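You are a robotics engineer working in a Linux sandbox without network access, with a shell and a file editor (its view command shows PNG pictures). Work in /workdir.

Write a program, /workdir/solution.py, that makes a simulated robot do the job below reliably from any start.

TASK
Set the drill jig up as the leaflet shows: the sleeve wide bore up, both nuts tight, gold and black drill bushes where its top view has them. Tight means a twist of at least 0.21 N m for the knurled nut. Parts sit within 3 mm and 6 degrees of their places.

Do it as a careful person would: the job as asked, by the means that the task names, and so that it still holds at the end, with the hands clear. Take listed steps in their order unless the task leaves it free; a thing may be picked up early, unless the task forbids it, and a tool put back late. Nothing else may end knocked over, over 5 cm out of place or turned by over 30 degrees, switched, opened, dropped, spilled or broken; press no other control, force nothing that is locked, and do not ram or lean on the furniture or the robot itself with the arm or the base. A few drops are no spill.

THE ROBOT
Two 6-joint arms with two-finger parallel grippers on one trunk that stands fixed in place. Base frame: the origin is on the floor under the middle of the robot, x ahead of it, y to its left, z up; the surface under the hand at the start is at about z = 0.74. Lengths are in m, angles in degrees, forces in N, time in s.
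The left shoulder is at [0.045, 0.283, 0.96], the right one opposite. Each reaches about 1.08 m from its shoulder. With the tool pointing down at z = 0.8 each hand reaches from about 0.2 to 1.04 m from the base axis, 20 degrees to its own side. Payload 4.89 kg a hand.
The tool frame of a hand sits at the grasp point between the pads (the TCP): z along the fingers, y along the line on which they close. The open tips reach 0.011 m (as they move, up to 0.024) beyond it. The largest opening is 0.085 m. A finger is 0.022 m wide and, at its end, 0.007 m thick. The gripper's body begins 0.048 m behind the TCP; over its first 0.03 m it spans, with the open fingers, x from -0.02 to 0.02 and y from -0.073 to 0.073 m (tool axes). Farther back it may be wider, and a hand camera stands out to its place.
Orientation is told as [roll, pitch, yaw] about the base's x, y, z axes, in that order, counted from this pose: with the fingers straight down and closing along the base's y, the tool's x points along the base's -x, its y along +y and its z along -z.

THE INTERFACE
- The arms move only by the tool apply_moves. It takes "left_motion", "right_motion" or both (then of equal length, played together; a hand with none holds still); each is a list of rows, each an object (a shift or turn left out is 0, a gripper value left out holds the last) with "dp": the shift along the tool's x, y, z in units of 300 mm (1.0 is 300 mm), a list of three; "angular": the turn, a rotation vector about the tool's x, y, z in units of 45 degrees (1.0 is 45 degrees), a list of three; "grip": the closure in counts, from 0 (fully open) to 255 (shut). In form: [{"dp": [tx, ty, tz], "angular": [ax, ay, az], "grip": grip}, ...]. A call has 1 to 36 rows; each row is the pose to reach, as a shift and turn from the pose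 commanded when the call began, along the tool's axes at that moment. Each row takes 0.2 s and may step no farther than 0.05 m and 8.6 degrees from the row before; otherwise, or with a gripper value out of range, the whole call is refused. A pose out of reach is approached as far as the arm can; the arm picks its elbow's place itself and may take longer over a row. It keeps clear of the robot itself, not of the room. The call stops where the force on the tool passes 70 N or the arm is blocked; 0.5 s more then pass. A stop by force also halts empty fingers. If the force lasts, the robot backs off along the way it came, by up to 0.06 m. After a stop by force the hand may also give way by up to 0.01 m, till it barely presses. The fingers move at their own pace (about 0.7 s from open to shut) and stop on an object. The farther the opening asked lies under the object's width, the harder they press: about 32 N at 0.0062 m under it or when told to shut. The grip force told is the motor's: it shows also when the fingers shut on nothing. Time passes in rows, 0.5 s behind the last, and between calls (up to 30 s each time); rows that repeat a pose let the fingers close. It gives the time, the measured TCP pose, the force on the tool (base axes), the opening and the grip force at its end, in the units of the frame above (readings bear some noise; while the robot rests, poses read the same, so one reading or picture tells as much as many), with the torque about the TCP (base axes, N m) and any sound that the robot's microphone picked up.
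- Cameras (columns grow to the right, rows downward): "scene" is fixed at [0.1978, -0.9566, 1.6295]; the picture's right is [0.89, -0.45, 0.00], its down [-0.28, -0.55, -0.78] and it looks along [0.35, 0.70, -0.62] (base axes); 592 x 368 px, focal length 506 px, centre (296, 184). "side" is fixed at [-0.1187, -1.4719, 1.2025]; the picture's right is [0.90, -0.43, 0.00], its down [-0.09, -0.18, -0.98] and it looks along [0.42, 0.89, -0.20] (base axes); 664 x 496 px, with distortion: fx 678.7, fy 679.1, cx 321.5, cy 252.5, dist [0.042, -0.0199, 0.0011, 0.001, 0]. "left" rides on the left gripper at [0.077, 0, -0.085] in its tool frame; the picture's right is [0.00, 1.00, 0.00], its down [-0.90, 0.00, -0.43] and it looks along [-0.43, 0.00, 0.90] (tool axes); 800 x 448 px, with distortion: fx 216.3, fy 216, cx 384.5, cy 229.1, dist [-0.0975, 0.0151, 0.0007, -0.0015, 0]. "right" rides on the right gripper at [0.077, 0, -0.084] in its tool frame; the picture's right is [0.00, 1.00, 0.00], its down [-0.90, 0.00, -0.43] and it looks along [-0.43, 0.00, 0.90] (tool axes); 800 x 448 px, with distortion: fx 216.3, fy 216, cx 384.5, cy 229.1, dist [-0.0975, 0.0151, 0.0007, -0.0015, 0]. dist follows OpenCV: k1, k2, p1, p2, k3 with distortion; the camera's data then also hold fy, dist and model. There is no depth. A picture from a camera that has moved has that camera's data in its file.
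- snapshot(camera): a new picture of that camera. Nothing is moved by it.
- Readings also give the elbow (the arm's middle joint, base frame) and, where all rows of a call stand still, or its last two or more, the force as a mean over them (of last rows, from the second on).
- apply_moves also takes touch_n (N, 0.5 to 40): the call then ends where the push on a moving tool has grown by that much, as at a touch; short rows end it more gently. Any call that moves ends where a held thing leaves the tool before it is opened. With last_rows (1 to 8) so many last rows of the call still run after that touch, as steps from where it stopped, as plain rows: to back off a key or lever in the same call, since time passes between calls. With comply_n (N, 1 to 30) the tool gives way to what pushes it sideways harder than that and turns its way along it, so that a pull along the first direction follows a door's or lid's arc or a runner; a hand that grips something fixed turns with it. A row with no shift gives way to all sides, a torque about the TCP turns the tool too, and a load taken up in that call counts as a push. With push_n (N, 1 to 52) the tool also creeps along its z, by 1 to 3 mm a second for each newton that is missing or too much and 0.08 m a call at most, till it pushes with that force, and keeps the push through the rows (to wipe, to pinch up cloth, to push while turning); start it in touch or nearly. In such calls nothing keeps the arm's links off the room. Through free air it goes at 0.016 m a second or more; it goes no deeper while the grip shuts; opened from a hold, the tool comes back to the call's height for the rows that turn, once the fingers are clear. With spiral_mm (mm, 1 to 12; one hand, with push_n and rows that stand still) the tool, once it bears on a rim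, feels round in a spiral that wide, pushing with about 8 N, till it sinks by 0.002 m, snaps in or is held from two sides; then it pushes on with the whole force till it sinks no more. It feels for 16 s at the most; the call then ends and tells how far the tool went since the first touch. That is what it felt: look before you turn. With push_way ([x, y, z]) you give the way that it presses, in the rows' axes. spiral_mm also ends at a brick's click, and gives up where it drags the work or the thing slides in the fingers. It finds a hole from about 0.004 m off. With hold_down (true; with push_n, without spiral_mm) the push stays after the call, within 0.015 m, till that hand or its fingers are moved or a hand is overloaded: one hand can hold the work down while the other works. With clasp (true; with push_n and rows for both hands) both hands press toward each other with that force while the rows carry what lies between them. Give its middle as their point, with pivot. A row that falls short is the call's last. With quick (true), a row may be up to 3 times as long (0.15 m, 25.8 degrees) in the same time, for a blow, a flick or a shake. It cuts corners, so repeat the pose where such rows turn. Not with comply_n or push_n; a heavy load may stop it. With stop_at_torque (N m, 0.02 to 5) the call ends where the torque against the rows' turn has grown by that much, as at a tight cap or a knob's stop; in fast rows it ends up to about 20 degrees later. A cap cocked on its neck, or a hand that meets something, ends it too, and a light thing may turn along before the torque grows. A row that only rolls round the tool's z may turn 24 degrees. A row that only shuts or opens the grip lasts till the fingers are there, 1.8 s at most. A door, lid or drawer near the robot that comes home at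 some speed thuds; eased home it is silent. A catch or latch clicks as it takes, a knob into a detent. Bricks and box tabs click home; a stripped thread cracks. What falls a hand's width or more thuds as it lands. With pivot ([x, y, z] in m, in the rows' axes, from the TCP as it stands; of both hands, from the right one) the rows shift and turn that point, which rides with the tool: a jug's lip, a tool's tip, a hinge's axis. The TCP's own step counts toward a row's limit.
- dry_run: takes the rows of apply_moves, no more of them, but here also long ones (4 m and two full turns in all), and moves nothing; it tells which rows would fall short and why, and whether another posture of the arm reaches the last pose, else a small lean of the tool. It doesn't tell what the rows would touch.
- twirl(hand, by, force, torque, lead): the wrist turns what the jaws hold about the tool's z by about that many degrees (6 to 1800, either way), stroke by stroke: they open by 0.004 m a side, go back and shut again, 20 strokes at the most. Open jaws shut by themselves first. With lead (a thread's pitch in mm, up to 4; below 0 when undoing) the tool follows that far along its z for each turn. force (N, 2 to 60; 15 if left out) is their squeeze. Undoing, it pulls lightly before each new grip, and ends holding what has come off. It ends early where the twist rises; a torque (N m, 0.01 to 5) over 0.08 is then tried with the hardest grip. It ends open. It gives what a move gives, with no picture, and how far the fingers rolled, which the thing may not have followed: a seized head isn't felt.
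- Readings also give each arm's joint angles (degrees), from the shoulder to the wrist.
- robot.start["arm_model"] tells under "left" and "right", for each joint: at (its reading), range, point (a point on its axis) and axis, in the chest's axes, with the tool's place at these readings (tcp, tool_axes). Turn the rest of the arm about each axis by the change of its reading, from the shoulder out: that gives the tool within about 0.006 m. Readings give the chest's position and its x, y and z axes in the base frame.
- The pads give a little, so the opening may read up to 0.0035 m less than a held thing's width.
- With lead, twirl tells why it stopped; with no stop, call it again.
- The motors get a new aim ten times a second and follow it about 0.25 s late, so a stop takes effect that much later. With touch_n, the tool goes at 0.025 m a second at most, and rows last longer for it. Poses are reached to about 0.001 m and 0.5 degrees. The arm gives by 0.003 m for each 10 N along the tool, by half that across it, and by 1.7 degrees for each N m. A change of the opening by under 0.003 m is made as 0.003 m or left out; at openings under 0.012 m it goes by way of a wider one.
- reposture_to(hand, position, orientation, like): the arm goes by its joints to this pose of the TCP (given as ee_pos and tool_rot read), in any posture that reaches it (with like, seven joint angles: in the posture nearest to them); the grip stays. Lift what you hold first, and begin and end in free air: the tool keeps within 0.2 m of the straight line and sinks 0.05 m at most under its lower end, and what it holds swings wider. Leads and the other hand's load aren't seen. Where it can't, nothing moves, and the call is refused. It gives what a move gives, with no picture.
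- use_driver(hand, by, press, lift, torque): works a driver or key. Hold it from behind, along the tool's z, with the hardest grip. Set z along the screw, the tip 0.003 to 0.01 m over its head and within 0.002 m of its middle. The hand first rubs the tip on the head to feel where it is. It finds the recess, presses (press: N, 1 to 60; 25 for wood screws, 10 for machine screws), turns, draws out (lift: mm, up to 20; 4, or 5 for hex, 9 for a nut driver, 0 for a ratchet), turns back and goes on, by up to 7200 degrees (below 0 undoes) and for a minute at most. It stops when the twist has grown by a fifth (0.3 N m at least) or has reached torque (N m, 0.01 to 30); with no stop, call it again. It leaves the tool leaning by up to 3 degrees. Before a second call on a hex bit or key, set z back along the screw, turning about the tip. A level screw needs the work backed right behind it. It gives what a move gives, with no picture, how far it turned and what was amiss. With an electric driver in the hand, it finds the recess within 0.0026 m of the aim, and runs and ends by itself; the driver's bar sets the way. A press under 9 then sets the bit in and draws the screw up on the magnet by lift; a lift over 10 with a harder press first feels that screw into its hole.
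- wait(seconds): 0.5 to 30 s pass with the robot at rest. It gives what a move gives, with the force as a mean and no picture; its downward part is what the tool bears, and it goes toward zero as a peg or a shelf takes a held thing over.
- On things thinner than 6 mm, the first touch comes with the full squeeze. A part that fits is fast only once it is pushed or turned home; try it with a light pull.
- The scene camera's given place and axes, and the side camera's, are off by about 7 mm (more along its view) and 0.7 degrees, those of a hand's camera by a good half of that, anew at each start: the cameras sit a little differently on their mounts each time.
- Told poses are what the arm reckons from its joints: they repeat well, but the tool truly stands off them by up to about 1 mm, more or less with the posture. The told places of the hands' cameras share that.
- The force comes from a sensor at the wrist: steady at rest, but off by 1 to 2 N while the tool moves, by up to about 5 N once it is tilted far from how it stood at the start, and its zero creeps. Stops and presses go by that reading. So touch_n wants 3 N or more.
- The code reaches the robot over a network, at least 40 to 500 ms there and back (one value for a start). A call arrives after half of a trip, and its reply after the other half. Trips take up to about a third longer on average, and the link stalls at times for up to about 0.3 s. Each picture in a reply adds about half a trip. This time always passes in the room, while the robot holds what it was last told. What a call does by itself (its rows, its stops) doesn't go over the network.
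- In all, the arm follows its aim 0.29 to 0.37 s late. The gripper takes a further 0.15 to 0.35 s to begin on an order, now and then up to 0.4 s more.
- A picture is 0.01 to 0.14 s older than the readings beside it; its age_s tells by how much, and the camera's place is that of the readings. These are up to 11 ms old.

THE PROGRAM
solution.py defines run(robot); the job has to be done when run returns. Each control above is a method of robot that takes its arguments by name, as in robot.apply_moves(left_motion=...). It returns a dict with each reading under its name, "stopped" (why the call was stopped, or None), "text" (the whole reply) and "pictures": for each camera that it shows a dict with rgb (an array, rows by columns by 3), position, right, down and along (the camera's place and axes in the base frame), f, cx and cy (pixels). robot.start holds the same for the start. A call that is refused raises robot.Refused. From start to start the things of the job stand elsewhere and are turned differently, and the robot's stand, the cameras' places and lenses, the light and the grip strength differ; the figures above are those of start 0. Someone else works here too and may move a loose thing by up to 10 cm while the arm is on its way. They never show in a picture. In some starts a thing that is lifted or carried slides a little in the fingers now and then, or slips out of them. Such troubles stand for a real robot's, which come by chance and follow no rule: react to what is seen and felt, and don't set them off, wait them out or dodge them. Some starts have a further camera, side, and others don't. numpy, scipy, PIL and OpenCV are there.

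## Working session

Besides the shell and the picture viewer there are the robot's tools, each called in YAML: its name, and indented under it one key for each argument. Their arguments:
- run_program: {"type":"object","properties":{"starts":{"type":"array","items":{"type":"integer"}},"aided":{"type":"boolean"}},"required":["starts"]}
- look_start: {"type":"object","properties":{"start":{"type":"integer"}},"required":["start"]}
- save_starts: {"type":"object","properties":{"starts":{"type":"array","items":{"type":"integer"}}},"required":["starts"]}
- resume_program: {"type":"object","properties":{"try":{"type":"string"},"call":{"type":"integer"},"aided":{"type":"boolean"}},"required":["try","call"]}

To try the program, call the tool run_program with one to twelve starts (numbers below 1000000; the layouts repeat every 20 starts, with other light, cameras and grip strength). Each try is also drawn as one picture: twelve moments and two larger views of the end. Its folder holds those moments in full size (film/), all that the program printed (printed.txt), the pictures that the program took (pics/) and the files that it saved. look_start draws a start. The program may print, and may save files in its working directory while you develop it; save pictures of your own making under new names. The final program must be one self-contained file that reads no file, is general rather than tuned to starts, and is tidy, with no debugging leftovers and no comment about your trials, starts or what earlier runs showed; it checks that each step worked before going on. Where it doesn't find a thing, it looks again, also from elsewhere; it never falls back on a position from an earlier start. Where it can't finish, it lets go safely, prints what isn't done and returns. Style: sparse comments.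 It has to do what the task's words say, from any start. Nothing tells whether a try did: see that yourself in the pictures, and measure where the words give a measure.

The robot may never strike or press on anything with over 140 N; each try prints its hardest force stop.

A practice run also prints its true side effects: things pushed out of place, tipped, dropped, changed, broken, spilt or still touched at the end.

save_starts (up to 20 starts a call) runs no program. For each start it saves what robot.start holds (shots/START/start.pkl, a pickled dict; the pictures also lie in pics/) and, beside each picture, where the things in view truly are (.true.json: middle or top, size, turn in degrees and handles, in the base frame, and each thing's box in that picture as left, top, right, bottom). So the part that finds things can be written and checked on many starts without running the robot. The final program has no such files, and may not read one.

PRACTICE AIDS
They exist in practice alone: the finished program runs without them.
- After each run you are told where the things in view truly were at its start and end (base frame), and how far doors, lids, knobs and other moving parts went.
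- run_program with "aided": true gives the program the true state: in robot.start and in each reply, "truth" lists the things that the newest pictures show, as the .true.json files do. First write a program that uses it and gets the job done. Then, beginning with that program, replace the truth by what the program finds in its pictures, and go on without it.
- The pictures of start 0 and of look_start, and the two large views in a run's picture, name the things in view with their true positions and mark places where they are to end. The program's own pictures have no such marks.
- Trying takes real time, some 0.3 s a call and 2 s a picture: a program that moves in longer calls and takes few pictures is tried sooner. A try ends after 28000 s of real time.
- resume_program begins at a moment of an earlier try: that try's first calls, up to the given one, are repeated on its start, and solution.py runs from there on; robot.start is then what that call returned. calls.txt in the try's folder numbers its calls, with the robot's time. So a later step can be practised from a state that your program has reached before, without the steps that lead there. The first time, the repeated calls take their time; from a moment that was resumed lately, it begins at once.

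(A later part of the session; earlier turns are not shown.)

```bash
cd /workdir; cat src/c_scene.py
```

```text
# ---------------------------------------------------------------- the table and what is on it

GROUPS = ([SLEEVE], [SPACER, GOLD_BUSH, BLACK_BUSH], [NUT, PILLAR, WASHER])
SEARCHED = ('steel', 'black', 'gold')
ON_TOP = np.array([0.005, 0.005, 0, 0, 0, 0.1])
IN_SPACE = np.array([0.005, 0.005, 0.005, 0.2, 0.2, 0.2])
IN_FINGERS = np.array([0.006, 0.0007, 0.006, 0, 0.1, 0])


class Scene:
    def __init__(self):
        self.level = 0.74
        self.low, self.high = np.array([0.4, -0.45]), np.array([0.7, 0.45])
        self.base = self.holder = self.leaflet = None
        self.loose, self.fitted, self.strays = [], [], []
        self.doubts = []  # places where a part did not show again or could not be gripped

    def bare(self):
        return grid(np.linspace(self.low[0] + 0.03, self.low[0] + 0.38, 20),
                    np.linspace(self.low[1] + 0.03, self.high[1] - 0.03, 50), self.level)

    def things(self, but=None):
        everything = [self.base, self.holder, self.leaflet, *self.loose, *self.fitted, *self.strays]
        return [thing for thing in everything if thing and not thing.lost and thing is not but]

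    def misses(self, thing):
        return sum(norm(thing.centre - place) < 0.012 for place in self.doubts)

    def floor(self, points):
        """The height of the level top under each point."""
        height = np.full(points.shape[:-1], self.level)
        for slab in self.things():
            if slab.kind in (BASE, HOLDER, PLATE) and slab.tilt < 3:
                local = (points - slab.centre)[..., :2] @ slab.axes[:2, :2]
                over = np.all(np.abs(local) < slab.kind.body.half[:2], -1)
                height = np.where(over, np.maximum(height, slab.centre[2] + slab.kind.half), height)
        return height

    def walls(self, points):
        """How far the points are from the table top and from whatever stands round the table."""
        x, y, z = points.T
        return np.array([z - self.level, self.high[1] - y, y - self.low[1] + 0.15, self.high[0] + 0.1 - x])

    def find_base(self, views):
        images = [view.maps['green'] for view in views]
        base, score = find_slab(BASE, views, images, (0.25, -0.4), (0.95, 0.4), self.level)
        if score < 0.6:
            raise Trouble("the jig's base is not in sight")
        return Thing(BASE, base.centre, base.axes * ([1, 1, 1] if base.axes[1, 0] > 0 else [-1, -1, 1]))

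    def survey_room(self, views):
        """Finds the table's edges and the leaflet."""
        step = 0.004
        xs = self.base.centre[0] + np.arange(-0.4, 0.5, step)
        ys = self.base.centre[1] + np.arange(-0.9, 0.9, step)
        images = [np.dstack([view.maps['table'], view.maps['paper']]) for view in views]
        table, paper = np.moveaxis(top_down(views, images, grid(xs, ys, self.level))[0], -1, 0)

        def edge(profile):
            return np.cumsum(profile - 1e-3).argmax()

        ahead, middle = np.searchsorted(xs, self.base.centre[0]), len(ys) // 2
        across = table[ahead - 40:ahead + 30].mean(0)
        near = ahead - edge(table[ahead::-1, middle - 100:middle + 100].mean(1))
        self.low = np.array([xs[near], ys[middle - edge(across[middle::-1])]])
        self.high = np.array([xs[ahead] + 0.36, ys[middle + edge(across[middle:])]])

        behind = (xs > xs[ahead] + 0.1)[:, None] & (np.abs(ys - ys[middle]) < 0.45)
        white = cv2.morphologyEx(((paper > 0.3) & behind).astype(np.uint8), cv2.MORPH_CLOSE, np.ones((3, 3)))
        white = white.any(0) * white.argmax(0)
        x, y = xs[white[white > 0]], ys[white > 0]
        lines = [(np.abs(x - slope * (y - ys[middle]) - offset) < 1.2 * step)
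                 for slope in np.linspace(-0.3, 0.3, 41) for offset in xs[ahead + 30:ahead + 80]]
        foot = max(lines, key=np.sum)
        if foot.sum() * step < 0.3:
            raise Trouble('the leaflet is not in sight')
        slope, offset = np.polyfit(y[foot], x[foot], 1)
        centre = ys[np.argmax([np.sum(0.215 > np.abs(y[foot] - at)) - abs(at - np.median(y[foot])) for at in ys])]
        self.leaflet = Thing(LEAFLET, [slope * centre + offset, centre, self.level],
                             turn(-np.arctan(slope) * UP) @ turn([0, -LEAFLET_LEAN, 0]))

    def top_view(self, view):
        """Finds the plate in the leaflet's view from above: its middle on the board and its scale."""
        board = grid(np.arange(0, 0.3, MM), np.arange(-0.21, 0.21, MM), 0)
        blue = (view.sample(view.maps['blue'], self.leaflet.world(board)) > 0.1).astype(np.uint8)
        shapes = []
        for contour in cv2.findContours(blue, cv2.RETR_EXTERNAL, cv2.CHAIN_APPROX_NONE)[0]:
            (column, row), sides, _ = cv2.minAreaRect(contour)
            long, short = max(sides), min(sides)
            if short > 20 and 2.8 < long / short < 4.1 and cv2.boundingRect(contour)[3] < 1.3 * short:
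                fill = cv2.contourArea(cv2.convexHull(contour)) / (long * short)
                shapes.append((fill, board[round(row), round(column)], long * MM / (2 * PLATE.body.half[0])))
        if not shapes:
            raise Trouble("the leaflet's top view is not in sight")
        return max(shapes, key=lambda shape: shape[0])[1:]

    def read_bushes(self, view):
        """The bush for each hole, by the signs of the hole's place ahead and to the left."""
        middle, scale = self.top_view(view)
        warmth = {}
        for signs in product(SIGNS, SIGNS):
            head = middle + scale * (np.r_[signs, 0] * BUSH_HOLE * MM + compass(16) * 6.5 * MM)
            red, _, blue = np.median(view.sample(view.rgb, self.leaflet.world(head)), 0)
            warmth[signs] = (red - blue) / (red + blue + 10)
        order = sorted(warmth, key=warmth.get)
        if warmth[order[2]] - warmth[order[1]] < 0.15:
            raise Trouble("the bushes in the leaflet's top view are not clear")
        return dict(zip(order, (BLACK_BUSH, BLACK_BUSH, GOLD_BUSH, GOLD_BUSH)))

    def unexplained(self, view, known):
        """The view's maps, less what is off the table or belongs to a known thing."""
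        on_table = view.hits(self.level * UP, np.eye(3))
        keep = np.all((on_table[..., :2] > self.low + 0.004) & (on_table[..., :2] < self.high + [0.05, -0.004]), -1)
        foot = (on_table - self.leaflet.centre) @ self.leaflet.axes
        keep &= (foot[..., 0] < -0.002) | (np.abs(foot[..., 1]) > LEAFLET.body.half[1] + 0.025)
        board = view.hits(self.leaflet.centre, self.leaflet.axes) - LEAFLET.body.centre
        keep &= np.any(np.abs(board[..., :2]) > LEAFLET.body.half[:2] + [0.004, 0.025], -1)
        keep = view.mask(keep)
        maps = {name: np.minimum(view.maps[name], keep) for name in (*SEARCHED, 'blue', 'wood')}
        for thing in known:
            self.explain(thing, view, maps)
        return maps

    def explain(self, thing, view, maps):
        cover = view.cover(thing.walls)
        for plate in self.fitted:
            if plate.kind is PLATE and plate.near(thing):
                # What is under the plate explains nothing on top of it.
                top = np.array([-np.inf, -np.inf, plate.centre[2] + PLATE.half])
                cover &= ~view.cover([np.maximum(np.vstack(plate.walls), top)])
                cover |= view.cover(np.maximum(wall, top) for wall in thing.walls if wall[:, 2].max() > top[2] + MM)
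        for name in {'black', thing.kind.material, 'black' if thing.kind is HOLDER else 'steel'} & set(SEARCHED):
            maps[name] = np.where(cover, np.minimum(maps[name], 0), maps[name])

    def holder_places(self):
        if self.holder.lost:
            return []
        holes = product((-0.06, -0.02, 0.02, 0.06), (-0.0225, 0.0225))
        places = [(PILLAR, u, v, 0.029) for u, v in holes if min(u, v) < 0]
        places += [(WASHER, u, 0.0235, 0.020) for u in (0.022, 0.062)]
        return [Thing(kind, self.holder.world(np.array(place)), UPRIGHT) for kind, *place in places]

    def track(self, slab, views, low, high):
        """Follows the holder or the plate, if the views show its place."""
        others = [thing for thing in self.things(slab) if thing.kind in (BASE, SLEEVE)]
        if not slab.lost:
            if sum(view.sample(view.clear, slab.world(slab.kind.outline[0])).mean() for view in views) < 1.2:
                return
            fit, share = fit_edges(slab, views, ON_TOP, (4, 2, 1.5), others)
            if share > 0.6 and slab.tilt < 1:
                return slab.adopt(fit)
        maps = {view: self.unexplained(view, ()) for view in views}
        images = [maps[view][slab.kind.material] for view in views]
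        for rise in (0, 0.02, 0.05, 0.08) if slab.kind is PLATE else (0,):
            guess, score = find_slab(slab.kind, views, images, low - 0.03, high + 0.03, self.level + rise)
            if score < 0.5:
                continue
            fit, share = fit_edges(guess, views, ON_TOP, (4, 2, 1.5), others)
            if slab.kind is PLATE and (rise or share < 0.75):
                match = Match(guess, views, others)
                for _ in range(2):
                    match = match.climb(moves_of(match.thing, True), maps, self.level)
                leaning, better = fit_edges(match.thing, views, IN_SPACE, (5, 3, 2, 1.5), others)
                if rise or better > share + 0.1:
                    fit, share = leaning, better
            if share > 0.55:
                return slab.adopt(fit)
        slab.lost = True

    def update(self, views, low, high, seated):
        """Updates the loose things between these corners. seated: the parts looked for, as they'd sit on the jig."""
        low, high = np.maximum(low, self.low), np.minimum(high, self.high)
        for slab in (self.holder, *self.loose):
            if slab.kind in (HOLDER, PLATE):
                self.track(slab, views, low, high)

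        def within(thing):
            return np.all((thing.centre[:2] > low) & (thing.centre[:2] < high))

        self.strays = [thing for thing in self.strays if not within(thing)]
        parts = [part for part in self.loose if part.kind is not PLATE
                 and (part.lost or within(part) and Match(part, views, self.things(part)).looks > 1.2)]
        known = [thing for thing in self.things(self.leaflet) if thing not in parts]
        places = [place for place in (*seated, *self.holder_places(), *parts) if within(place) and not place.lost]
        found = Scan(self, views, known, {part.kind for part in seated}).run(low, high, places)
        for part in list(parts):
            same = [f for f in found if f.kind is part.kind and norm(f.centre - part.centre) < 0.012]
            if same and not part.lost:
                part.adopt(same[0])
                found.remove(same[0])
                parts.remove(part)
            elif not part.lost:
                part.lost = True
                self.doubts.append(part.centre)

        def way(part, find):
            return np.nan_to_num(norm((find.centre - part.centre)[:2]))

        def doubt(part, find):
            return way(part, find) + 0.2 * self.misses(find) - 0.5 * find.quality + find.tilt / 900

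        for part, find in sorted(product(parts, found), key=lambda pair: doubt(*pair)):
            if part.lost and find in found and find.kind is part.kind and way(part, find) < norm(high - low):
                part.adopt(find)
                found.remove(find)
        self.strays += [f for f in found if f.quality > 0.7 and f.kind is not PILLAR]
        for part in self.loose:
            if part.kind is SLEEVE and not part.lost and within(part) and abs(part.axes[2, 2]) > 0.97:
                self.tell_ends(part, views)

    @staticmethod
    def tell_ends(sleeve, views):
        """Tells by the height of the narrow bore's rim which end of the standing sleeve is up."""
        wide, narrow = (fit_edges(Thing(SLEEVE, sleeve.centre, axes), views, ON_TOP, (3, 2, 1.5))[1]
                        for axes in (UPRIGHT, INVERTED))
        if abs(wide - narrow) > 0.1:
            sleeve.axes = UPRIGHT if wide > narrow else INVERTED


class Scan:
    """One search for the small parts, in whichever way they stand or lie."""
    STEP, RISE, PAD = 2.5 * MM, 4 * MM, 16

    def __init__(self, scene, views, known, sought):
        self.scene, self.views, self.known, self.sought, self.found = scene, views, known, sought, []
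        self.maps = {view: scene.unexplained(view, known) for view in views}

    def run(self, low, high, places):
        margin = self.PAD * self.STEP
        points = grid(*[np.arange(a - margin, b + margin, self.STEP) for a, b in zip(low, high)], 0)
        points[..., 2] = self.scene.floor(points)
        images = [np.dstack([self.maps[view][name] for name in SEARCHED]) for view in self.views]
        layers = (top_down(self.views, images, points + height * UP) for height in np.arange(0, 0.077, self.RISE))
        volume = np.array([np.moveaxis(mean * (count > 1.5)[..., None], -1, 0) for mean, count in layers])
        points = points[self.PAD:-self.PAD, self.PAD:-self.PAD]
        for kinds in GROUPS:
            resting = [self.settle(seed) for kind in kinds for seed in self.seeds(kind, volume, points)
                       if self.has_room(seed, 0.006)]
            held = []
            for place in places:
                if place.kind in kinds and not self.has_room(place, MM):
                    match = Match(place, self.views, self.known).climb(np.eye(6)[:2] * MM, self.maps)
                    held += [match] if norm(match.thing.centre - place.centre) < 0.005 else []
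                elif place.kind in kinds:
                    resting.append(self.settle(place))
            for least in (0.45, 0.25):
                self.accept(resting, held, least)
            self.untangle([thing for thing in self.found if thing.kind in kinds])
        return self.found

    def untangle(self, things):
        """Parts that touch are fitted once more, each with the others taken as given."""
        for thing in things:
            if any(other is not thing and other.distance(thing.skin).min() < MM for other in self.found):
                self.found.remove(thing)
                self.known.remove(thing)
                self.maps = {view: self.scene.unexplained(view, self.known) for view in self.views}
                self.accept([], [self.reconsider(Match(thing, self.views, self.known))], 0.25)

    def seeds(self, kind, volume, points):
        surface, normals, _ = kind.surface
        rows, columns = points.shape[:2]
        for turns, height in kind.rests(kind in self.sought):
            scores = []
            for axes in turns:
                top = (surface @ axes.T)[normals @ axes[2] > 0.7][:60] + height * UP
                cells = np.round(top / [self.STEP, self.STEP, self.RISE]).astype(int) + [self.PAD, self.PAD, 0]
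                scores.append(np.mean([volume[k, SEARCHED.index(kind.material), i:i + rows, j:j + columns]
                                       for i, j, k in cells], 0))
            score, which = np.max(scores, 0), np.argmax(scores, 0)
            peaks = np.argwhere((score == maximum_filter(score, 9)) & (score > 0.05))
            for i, j in sorted(peaks, key=lambda at: -score[tuple(at)])[:10]:
                yield Thing(kind, points[i, j] + height * UP, turns[which[i, j]])

    def settle(self, thing):
        return Match(thing, self.views, self.known).climb(moves_of(thing, False), self.maps)

    def has_room(self, thing, overlap=0.003):
        skin = thing.skin
        _, aside, before = self.scene.leaflet.local(thing.centre)
        return ((before > 0 or abs(aside) > LEAFLET.body.half[1] + 0.015)
                and not any(thing.kind is other.kind is SLEEVE for other in self.known)
                and self.scene.floor(thing.centre + 0.004 * compass(4)).max() < thing.centre[2]
                and all(other.distance(skin).min() > -overlap for other in self.known if other.near(thing)))

    def steady(self, thing):
        """Whether the thing's middle is over the points on which it rests."""
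        skin = thing.skin
        gaps = np.min([skin[:, 2] - self.scene.level] + [o.distance(skin) for o in self.known if o.near(thing)], 0)
        feet = (skin - thing.centre)[gaps < max(gaps.min(), 0) + 0.003, :2] / MM
        return cv2.pointPolygonTest(cv2.convexHull(feet.astype(np.float32)), (0, 0), True) > -3

    def evidence(self, match):
        return match.explained(self.maps) * (0.92 if match.thing.leans else 1)

    def on_edges(self, thing, spread=ON_TOP / 8):
        others = [other for other in self.known if other.near(thing, 0.04)]
        return fit_edges(thing, self.views, spread, (6, 4, 2, 1.5), others)

    def reconsider(self, match, rivals=()):
        """Tries every part of that material, in every way it can rest, on the same spot, and lets the edges decide."""
        thing = match.thing
        spot = np.r_[thing.centre[:2], self.scene.floor(thing.centre)]
        group = next(kinds for kinds in GROUPS if thing.kind in kinds)
        rivals = [rival for rival in rivals if norm(rival.thing.centre - thing.centre) < thing.kind.reach]
        rivals += [self.settle(Thing(kind, spot + height * UP, axes)) for kind in group
                   if kind.material == thing.kind.material for turns, height in kind.rests() for axes in turns[::2]]
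        rivals = sorted([match] + [rival for rival in rivals if rival.looks > 1], key=self.evidence, reverse=True)
        trials = []
        for rival in rivals:
            if len(trials) < 15 and all(norm(rival.thing.skin - other.thing.skin, axis=1).max() > MM
                                        for other, _ in trials if other.thing.kind is rival.thing.kind):
                trials.append((rival, self.on_edges(rival.thing)[1]))
                for spread in (ON_TOP, IN_SPACE) * bool(rival.thing.leans):
                    fit, share = self.on_edges(rival.thing, spread)
                    trials.append((Match(fit, self.views, self.known), share))
        verdicts = [(0, match)]
        for trial, share in trials:
            if self.has_room(trial.thing) and trial.thing.skin[:, 2].min() > self.scene.level - 0.002:
                score = max(self.evidence(trial), 0) * trial.quality(self.maps) * max(share, 0.4)
                verdicts.append((score if self.steady(trial.thing) else 0.6 * score, trial))
        return max(verdicts, key=lambda verdict: verdict[0])[1]

    def accept(self, free, held, least):
        """Takes the matches that explain most first. The held ones sit in a hole or on a stud."""
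        while good := [m for m in free + held if m.quality(self.maps) > least and m.looks > 1]:
            best = max(good, key=lambda m: self.evidence(m) * (1.4 if m in held else 1))
            if best in held:
                held.remove(best)
            else:
                free.remove(best)
                if not self.has_room(best.thing):
                    continue
                if best.quality(self.maps) < 0.75 or best.thing.leans or self.on_edges(best.thing)[1] < 0.7:
                    best = self.reconsider(best, free)
            best.thing.quality = best.quality(self.maps)
            self.found.append(best.thing)
            self.known.append(best.thing)
            for view in self.views:
                self.scene.explain(best.thing, view, self.maps[view])
```

```bash
cd /workdir; cat src/d_arm.py src/e_plan.py
```

```text
# ---------------------------------------------------------------- the arms

FINGERS_DOWN = np.diag([-1.0, 1.0, -1.0])
WIDE_OPEN = 0.085


def tool_axes(pose):
    return Rotation.from_euler('xyz', pose[3:], degrees=True).as_matrix() @ FINGERS_DOWN


def tool_pose(tcp, axes):
    return np.r_[tcp, Rotation.from_matrix(axes @ FINGERS_DOWN).as_euler('xyz', degrees=True)]


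def shifted(pose, shift):
    return pose + np.r_[shift, 0, 0, 0]


def drawn_back(pose, length):
    return shifted(pose, -length * tool_axes(pose)[:, 2])


def closure(width):
    return int(np.clip(round((WIDE_OPEN - width) / 0.000333), 0, 255))


@cache
def hand_skin(width):
    """Points on the gripper and its camera, in the tool's axes."""
    gap, tip = width / 2 / MM, tip_reach(width) / MM
    widest = 62 + 0.28 * gap
    finger = [(22, gap, gap + 8, tip - 38, tip, 5), (28, gap, gap + 31, tip - 60, tip - 39, 9),
              (40, gap / 2 + 4, (gap + 31 + widest) / 2, tip - 78, tip - 60, 10)]
    boxes = [(Solid((wide, outer - inner), back, front, at=(0, side * (inner + outer) / 2)), step)
             for wide, inner, outer, back, front, step in finger for side in SIGNS]
    boxes += [(Solid((40, 2 * widest), -90, -52), 11), (Solid((80, 80), -215, -88), 20),
              (Solid((66, 60), -130, -79, at=(69, 0)), 12), (Solid((30, 44), -130, -78, at=(-45, 0)), 12)]
    return np.vstack([box.skin(step * MM) for box, step in boxes])


class Linkage:
    """The arm's joints, to tell what it reaches and where its links then are."""

    def __init__(self, model, start):
        chest, axes = np.array(start['chest position']), np.array(start['chest axes']).T
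        self.at, self.range = np.radians(model['at']), np.radians(model['range'])
        self.points, self.axes = np.array(model['point']) @ axes.T + chest, np.array(model['axis']) @ axes.T
        self.tcp, self.tool = axes @ model['tcp'] + chest, axes @ np.array(model['tool_axes']).T

    def forward(self, joints):
        rotation, shift, points, axes = np.eye(3), np.zeros(3), [], []
        for point, axis, angle in zip(self.points, self.axes, joints - self.at):
            points.append(rotation @ point + shift)
            axes.append(rotation @ axis)
            rotation = turn(axes[-1] * angle) @ rotation
            shift = points[-1] - rotation @ point
        return np.array(points), np.array(axes), rotation @ self.tcp + shift, rotation @ self.tool

    def links(self, pose):
        """Points along the forearm and wrist with the tool at this pose; None if it is out of easy reach."""
        joints, wanted = self.at.copy(), tool_axes(pose)
        for _ in range(40):
            points, axes, tcp, tool = self.forward(joints)
            error = np.r_[pose[:3] - tcp, 0.3 * cv2.Rodrigues(wanted @ tool.T)[0].ravel()]
            if norm(error) < 0.002:
                break
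            jacobian = np.c_[np.cross(axes, tcp - points), 0.3 * axes].T
            change = jacobian.T @ np.linalg.solve(jacobian @ jacobian.T + 2e-4 * np.eye(6), error)
            joints += change / max(1, np.abs(change).max() / 0.3)
        else:
            return None
        slack = np.minimum(joints - self.range[:, 0], self.range[:, 1] - joints)[np.ptp(self.range, axis=1) > 0]
        if slack.min() < np.radians(8) or abs(np.sin(joints[5])) < 0.35:
            return None
        return np.vstack([np.linspace(a, b, 5) for a, b in zip(points[3:-1], points[4:])])


class Hand:
    def __init__(self, robot, side, scene):
        self.robot, self.side, self.scene = robot, side, scene
        self.outward = 1 if side == 'left' else -1
        self.linkage = Linkage(robot.start['arm_model'][side], robot.start)
        self.reading, self.camera = robot.start, Camera()
        self.part = self.hold = None  # the part in the fingers, and its place in the tool's axes
        self.jig = None  # the jig's base as this arm reckons it
        self.parked = False

    def read(self, name):
        return np.array(self.reading[f'{self.side}_{name}'], float)

    @property
    def width(self):
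        return round(float(self.read('width')), 3)

    @property
    def pose(self):
        pose = np.r_[self.read('ee_pos'), self.read('tool_rot')]
        change = self.read('joint angles') - np.degrees(self.linkage.at)
        yaw = self.robot.start[self.side + '_tool_rot'][2] + (change * self.linkage.axes[:, 2])[[0, -1]].sum()
        pose[5] += 360 * round((yaw - pose[5]) / 360)
        return pose

    @property
    def headroom(self):
        """The long plate is carried higher, for it may swing in the fingers."""
        return 0.03 if self.part and self.part.kind is PLATE else 0.0

    def carried(self, pose):
        axes = tool_axes(pose)
        return Thing(self.hold.kind, pose[:3] + axes @ self.hold.centre, axes @ self.hold.axes)

    def rows(self, poses, grip=None):
        now = self.pose
        axes = tool_axes(now)
        return [{'dp': (axes.T @ (pose - now)[:3] / 0.3).tolist(),
                 'angular': (Rotation.from_matrix(axes.T @ tool_axes(pose)).as_rotvec(degrees=True) / 45).tolist(),
                 **({} if grip is None else {'grip': grip})} for pose in poses]

    def note(self, reply):
        """Takes in a reply. Raises Trouble if the part has left the fingers."""
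        self.reading = reply
        if self.part and ('left the tool' in (reply['stopped'] or '') or self.width < self.hold.span - 0.005):
            part, self.part = self.part, None
            part.centre, part.dropped = self.carried(self.pose).centre, True
            raise Trouble(f'the {part.kind.name} slipped from the fingers')
        return reply['stopped']

    def move(self, *way, step=0.045, grip=None, **options):
        """Goes straight from pose to pose; step may be given for each. Returns why it stopped, if it did."""
        poses = [self.pose]
        for goal, length in zip(way, np.broadcast_to(step, len(way))):
            change = goal - poses[-1]
            count = int(np.ceil(max(norm(change[:3]) / length, norm(change[3:]) / 7.5, 1)))
            poses += list(np.linspace(poses[-1], goal, count + 1)[1:])
        poses, self.parked = poses[1:], False
        while poses:
            stop = self.note(self.robot.apply_moves(**{self.side + '_motion': self.rows(poses[:36], grip)}, **options))
            if stop:
                return stop
            poses = poses[36:]
            if poses and norm((poses[0] - self.pose)[:3]) > 0.049:
                return 'the arm fell short'
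        return None

    def go(self, *way, **options):
        """A move through free air."""
        stop = self.move(*way, **options)
        if stop or norm((self.pose - way[-1])[:3]) > 0.012:
            raise Trouble(f'the {self.side} arm did not get there: {stop or "out of reach"}')

    def settle(self, pose, tolerance=0.35 * MM):
        for _ in range(3):
            error = self.pose - pose
            if norm(error[:2]) < tolerance and abs(error[2]) < 2 * tolerance and np.abs(error[3:]).max() < 0.35:
                break
            self.go(pose, pose)

    def set_fingers(self, grip):
        self.move(self.pose, grip=grip)

    def look(self):
        picture = self.robot.snapshot(camera=self.side)['pictures'][self.side]
        pose = self.pose
        return View(picture, self.camera, (pose[:3], tool_axes(pose)), self.width, self.scene)

    def gaps(self, pose, width, things, load=None):
        """The hand's least distance from each solid nearby, from the table and from the walls."""
        points = hand_skin(round(width, 3)) @ tool_axes(pose).T + pose[:3]
        if load:
            points = np.vstack([points, load.skin[::3]])
        gaps = list(self.scene.walls(points).min(1))
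        for thing in things:
            near = points[norm(points - thing.centre, axis=1) < thing.kind.reach + 0.025]
            if len(near):
                local = thing.local(near)
                gaps += [solid.distance(local).min() for solid in thing.kind.solids]
        return np.array(gaps)

    def can_reach(self, pose):
        """Whether the arm gets there, and to just behind and above, with its links clear of the room."""
        behind = drawn_back(pose, 0.045)
        for trial in (pose, behind, shifted(behind, 0.04 * UP)):
            links = self.linkage.links(trial)
            if links is None:
                return False
            gaps = [self.scene.walls(links)] + [thing.distance(links) for thing in self.scene.things()]
            if min(gap.min() for gap in gaps) < 0.064:
                return False
        return True

    def travel(self, goal, opening=None):
        """Goes to a pose over the top of everything in the way; with a part, no higher than it has to."""
        start, things = self.pose, self.scene.things()
        width = max(self.width, opening or 0)
        count = int(max(norm((goal - start)[:2]) / 0.025, norm((goal - start)[3:]) / 7.5)) + 2
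        way = np.linspace(start, goal, count)
        if self.part:
            way[1:, 2] = min(start[2], goal[2] - self.headroom)
        for pose in way:
            for _ in range(60):
                gaps = self.gaps(pose, width, things, self.part and self.carried(pose))
                if gaps[0] > 0.045 and np.all(gaps[4:] > 0.016):
                    break
                pose[2] += 0.008
        need = maximum_filter(way[:, 2], 3) + self.headroom
        need[-1] = max(need[-1], goal[2])
        way[:, 2] = np.minimum(np.maximum.accumulate(need), np.maximum.accumulate(need[::-1])[::-1])
        if way[0, 2] > start[2] + 0.004 and start[2] < self.scene.level + 0.2:
            self.go(way[0], step=0.03)
        way = way[1:] if self.part else np.vstack([way[2:-1:2], way[-1]])
        self.go(*way, goal, goal, step=0.03 if self.part else 0.045, grip=None if opening is None else closure(opening))

    def aim(self, eye, yaw=0.0, pitch=0.0):
        """The pose that puts the camera at a place."""
        pose = np.r_[eye, 0, pitch, yaw]
        return shifted(pose, -tool_axes(pose) @ [0.077, 0, -0.085])

    def view_from(self, pose):
        """A picture from this pose, or from a little higher; None if there is no room."""
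        for _ in range(4):
            if self.gaps(pose, WIDE_OPEN, self.scene.things()).min() > 0.014:
                if not self.can_reach(pose):
                    return None
                self.travel(pose, WIDE_OPEN)
                return self.look()
            pose = shifted(pose, 0.02 * UP)
        return None

    def feel(self, point, axes, margin):
        """The height of a small top near this point, by a touch of the fingertips."""
        yaw = (np.degrees(np.arctan2(axes[1, 0], axes[0, 0])) - self.pose[5] + 90) % 180 - 90 + self.pose[5]
        pose = np.r_[point + tip_reach(0.007) * UP, 0, 0, yaw if abs(yaw) < 130 else yaw - 180 * np.sign(yaw)]
        self.travel(shifted(pose, (margin + 0.02) * UP), 0.007)
        self.settle(shifted(pose, margin * UP), MM)
        touched = self.move(shifted(pose, -0.012 * UP), step=0.001, touch_n=4)
        height = self.pose[2] - tip_reach(self.width)
        self.go(shifted(self.pose, 0.04 * UP), step=0.02)
        if not touched:
            raise Trouble('the fingertips felt nothing where they should')
        return height

    def refresh(self):
        self.note(self.robot.wait(seconds=1))

    def back_off(self):
        if self.pose[2] < self.scene.level + 0.16:
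            self.move(drawn_back(self.pose, 0.05), step=0.01, touch_n=15)

    def park(self):
        if not self.parked:
            self.travel(np.array([0.36, self.outward * 0.33, 1.34, 0, 0, 0]), WIDE_OPEN)
            self.parked = True


# ---------------------------------------------------------------- ways to hold a part

Plan = namedtuple('Plan', 'hand hold opening pick target seated')
RISES = (2.5 * MM, 8 * MM)  # how far above its place a part may be let go


class Seat:
    """A part's place on the jig. Its foot goes down from the height entry to the height foot (mm)."""

    def __init__(self, kind, x, y, foot, entry):
        self.kind, self.depth, self.part = kind, (entry - foot) * MM, None
        self.place = np.array([x, y, foot]) * MM + (kind.half - BASE.half) * UP

    def on(self, jig):
        return Thing(self.kind, jig.world(self.place), jig.axes)


def holding(hold, thing):
    """The tool's pose when a part, held like this, is where the thing is."""
    axes = thing.axes @ hold.axes.T
    return tool_pose(thing.centre - axes @ hold.centre, axes)


def holds(kind, pitches, asides=(0,)):
    """Places of a part in the tool's axes, with the fingers at these angles to its axis, and their costs.

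    asides: by how many mm the fingers may stand to one side of it."""
    middle, half = kind.body.centre, kind.body.half[2]
    line = middle + np.arange(MM / 2 - half, half, MM)[:, None] * UP
    for pitch, aside in product(pitches, asides):
        axes = (turn([0, np.radians(pitch), 0]) @ FINGERS_DOWN).T
        if pitch:
            shifts = product((-0.7, -0.35, 0, 0.35, 0.7), (-3, 0, 3, 7))
            options = [(middle + along * max(half, 0.008) * UP + depth * MM * axes[2], 1.0) for along, depth in shifts]
        else:
            options = [((kind.tips + rise * MM) * UP, rise / 3) for rise in (0, 2.3, 5)]
        for tips, cost in options:
            tips = tips + aside * MM * axes[0]
            x, _, z = ((line - tips) @ axes.T).T
            contact = np.sum((np.abs(x) < 0.010) & (z < (-1.5 * MM if pitch else 0))) * MM
            if contact >= min(0.006, half):
                cost += abs(aside) / 7 + bool(pitch) * 0.008 / contact
                yield cost, Thing(kind, tip_reach(kind.width) * UP - axes @ tips, axes)


def end_holds(kind):
    """The same for a lying part that is taken by its ends."""
    for sign, aside, depth, slant in product(SIGNS, (0, -4, 4, -7.5, 7.5), (3, 0.4 * kind.width / MM), (0, -20, 20)):
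        axes = np.array([[0, -sign, 0], [0, 0, sign], [-1, 0, 0]]) @ turn(np.radians(slant) * UP)
        centre = [aside * MM, 0, tip_reach(2 * kind.half) - depth * MM]
        yield abs(aside) / 7 + abs(slant) / 20 + 3 / depth, Thing(kind, centre, axes)


def look_alikes(thing):
    """The turns of a thing that leave it the same; a round one that lies keeps its y axis level."""
    for axes in (thing.axes, thing.axes * [1, -1, -1])[:1 + thing.kind.two_way]:
        if not thing.kind.body.round:
            spins = (0, np.pi)
        elif abs(axes[2, 2]) > 0.97:
            spins = np.radians(np.arange(0, 360, 15))
        else:
            spins = np.arctan2(axes[2, 1], axes[2, 0]) + np.array([0, np.pi])
        yield from (Thing(thing.kind, thing.centre, axes @ turn(spin * UP)) for spin in spins)


class Planner:
    def __init__(self, scene):
        self.scene, self.failed = scene, []

    def ranked(self, hand, hold, things, openings, rise=0.0):
        """The poses in which the hand has room at one of these things, best first: cost, pose, opening, thing."""
        others, found = self.scene.things(), []
        for thing in (alike for thing in things for alike in look_alikes(thing)):
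            if (thing.axes @ hold.axes.T)[2, 2] > -0.55:
                continue
            pose = shifted(holding(hold, thing), rise * UP)
            around = [other for other in others if norm(other.centre - thing.centre) > 1e-6]
            shut = hand.gaps(pose, hold.span, around)
            tried = sum(norm((pose - old)[:3]) < 0.01 and norm((pose - old)[3:]) < 20 for old in self.failed)
            if abs(pose[5]) > 165 or shut.min() < 0.5 * MM or tried > 1:
                continue
            for extra, opening in enumerate(openings):
                gaps = np.r_[shut, hand.gaps(pose, opening, around)]
                if gaps.min() > 0.5 * MM:
                    cost = np.exp(-gaps / 0.004).sum() / 2 + 0.6 * extra + 0.2 * (pose[5] / 110) ** 4 + 0.7 * tried
                    found.append((cost, pose, opening, thing))
        return sorted(found, key=lambda option: option[0])

    def spots(self, hand, kind, rest, near):
        """The part resting like this on a free stretch of the table."""
        scene = self.scene
        points = grid(np.arange(scene.low[0] + 0.09, scene.base.centre[0] + 0.1, 0.02),
                      scene.base.centre[1] + hand.outward * np.arange(-0.1, 0.45, 0.02), scene.level).reshape(-1, 3)
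        others = [other for other in scene.things() if norm(other.centre - near) > 1e-6]
        room = np.min([other.distance(points + 0.01 * UP) for other in others], 0)
        worth = np.minimum(room, kind.reach + 0.08) - 0.1 * norm((points - near)[:, :2], axis=1)
        height = kind.width / 2 if rest is LYING else kind.half
        yaws = np.arange(0, 360, 30) if rest is LYING or kind is PLATE else (0,)
        for _ in range(2):
            point = points[worth.argmax()]
            worth[norm(points - point, axis=1) < 0.1] = -np.inf
            for yaw in np.radians(yaws):
                thing = Thing(kind, point + height * UP, turn(yaw * UP) @ rest)
                free = all(other.distance(thing.skin).min() > 0.015 for other in others if other.near(thing, 0.02))
                if free and (rest is not LYING or self.can_raise(hand, thing)):
                    yield thing

    def can_raise(self, hand, thing):
        slanted = (next(holds(thing.kind, [pitch]))[1] for pitch in (-50, 50))
        return any(hand.can_reach(pose) for hold in slanted
                   for _, pose, _, _ in self.ranked(hand, hold, [thing], [thing.kind.width + 0.013], 0.01))

    def best(self, hand, part, ways, targets, seated):
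        options = []
        for cost, hold in ways:
            picks = self.ranked(hand, hold, [part], [min(hold.span + extra, WIDE_OPEN) for extra in (0.013, 0.006)])
            for rise in RISES[:2 - seated] if picks else ():
                places = self.ranked(hand, hold, targets, [hold.span + 0.007], rise)
                for pick, place in product(picks[:10], places[:10]):
                    total = cost + pick[0] + place[0] + abs(pick[1][5] - place[1][5]) / 900 + rise / MM
                    options.append((total, Plan(hand, hold, pick[2], pick[1], place[3], seated), place[1]))
                if places:
                    break
        verdicts = {}
        for _, plan, place in sorted(options, key=lambda option: option[0]):
            for pose in (plan.pick, place):
                if id(pose) not in verdicts:
                    verdicts[id(pose)] = hand.can_reach(pose)
                if not verdicts[id(pose)]:
                    break
            else:
                return plan
        return None

    @staticmethod
    def stages(part):
        """Holds, each set with how the part then rests on the table (None: in its seat), the most direct first."""
        kind = part.kind

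        def ways(pitches, asides=(0,)):
            return list(holds(kind, {sign * pitch for pitch in pitches for sign in SIGNS}, asides))

        if kind is PLATE or not part.leans:
            yield None, ways([0])
            yield None, ways({PILLAR: (20, 40, 50), PLATE: (15, 30)}.get(kind, ()))
        rests = [(UPRIGHT, (0, 20, 40, 50))] * (kind is not PILLAR)
        rests += [(LYING, (20, 40, 50, 70, 90, 130, 140)), (INVERTED, (180,))] * (kind not in (PLATE, WASHER))
        for (rest, pitches), asides in product(rests, ([0], [-7, 7])):
            yield rest, ways(pitches, asides)
        if kind not in (PLATE, WASHER, SLEEVE):
            yield LYING, list(end_holds(kind))

    def plan(self, hands, part, seat):
        """Straight to the seat if that can be done, else to the table, turned as far toward upright as possible."""
        for (rest, ways), hand in product(self.stages(part), hands):
            targets = [seat.on(hand.jig)] if rest is None else list(self.spots(hand, part.kind, rest, part.centre))
            if plan := self.best(hand, part, ways, targets, rest is None):
                return plan
        return None

    def drag(self, hands, part):
        """A hand, its pose with the shut fingertips on top of the part, and the shift that takes it into the open."""
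        skin, others = part.skin, self.scene.things(part)

        def room(shift):
            gaps = [min(other.distance(skin + share * shift).min() for other in others) for share in (0.2, 0.5, 1)]
            return sum(np.minimum(gaps, 0.02)) - (part.centre[0] + shift[0] < self.scene.low[0] + 0.05)

        shift = max(0.035 * compass(16), key=room)
        top = skin[skin[:, 2] > skin[:, 2].max() - MM].mean(0) + tip_reach(0.007) * UP
        for lean, hand in product((0, 15, 30), hands):
            axes = turn(np.radians(lean) * np.cross(UP, unit(shift)))
            poses = [tool_pose(top + shift / 10, axes @ turn(np.radians(yaw) * UP) @ FINGERS_DOWN)
                     for yaw in range(-120, 121, 15)]
            gaps = [min(hand.gaps(end, 0.007, others).min() for end in (pose, shifted(pose, shift))) for pose in poses]
            for index in np.argsort(gaps)[::-1]:
                if gaps[index] > MM and hand.can_reach(poses[index]):
                    return hand, poses[index], shift
        raise Trouble(f'there is no room to get at the {part.kind.name}')

    def put_aside(self, hand):
        """A place on the table for the part in the hand."""
        for rest, rise in product((UPRIGHT, LYING, INVERTED), RISES):
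            spots = self.spots(hand, hand.hold.kind, rest, hand.pose[:3])
            for _, pose, _, target in self.ranked(hand, hand.hold, spots, [hand.hold.span + 0.007], rise):
                if hand.can_reach(pose):
                    return target
        raise Unfinished(f'there is no room to put the {hand.hold.kind.name} down')
```

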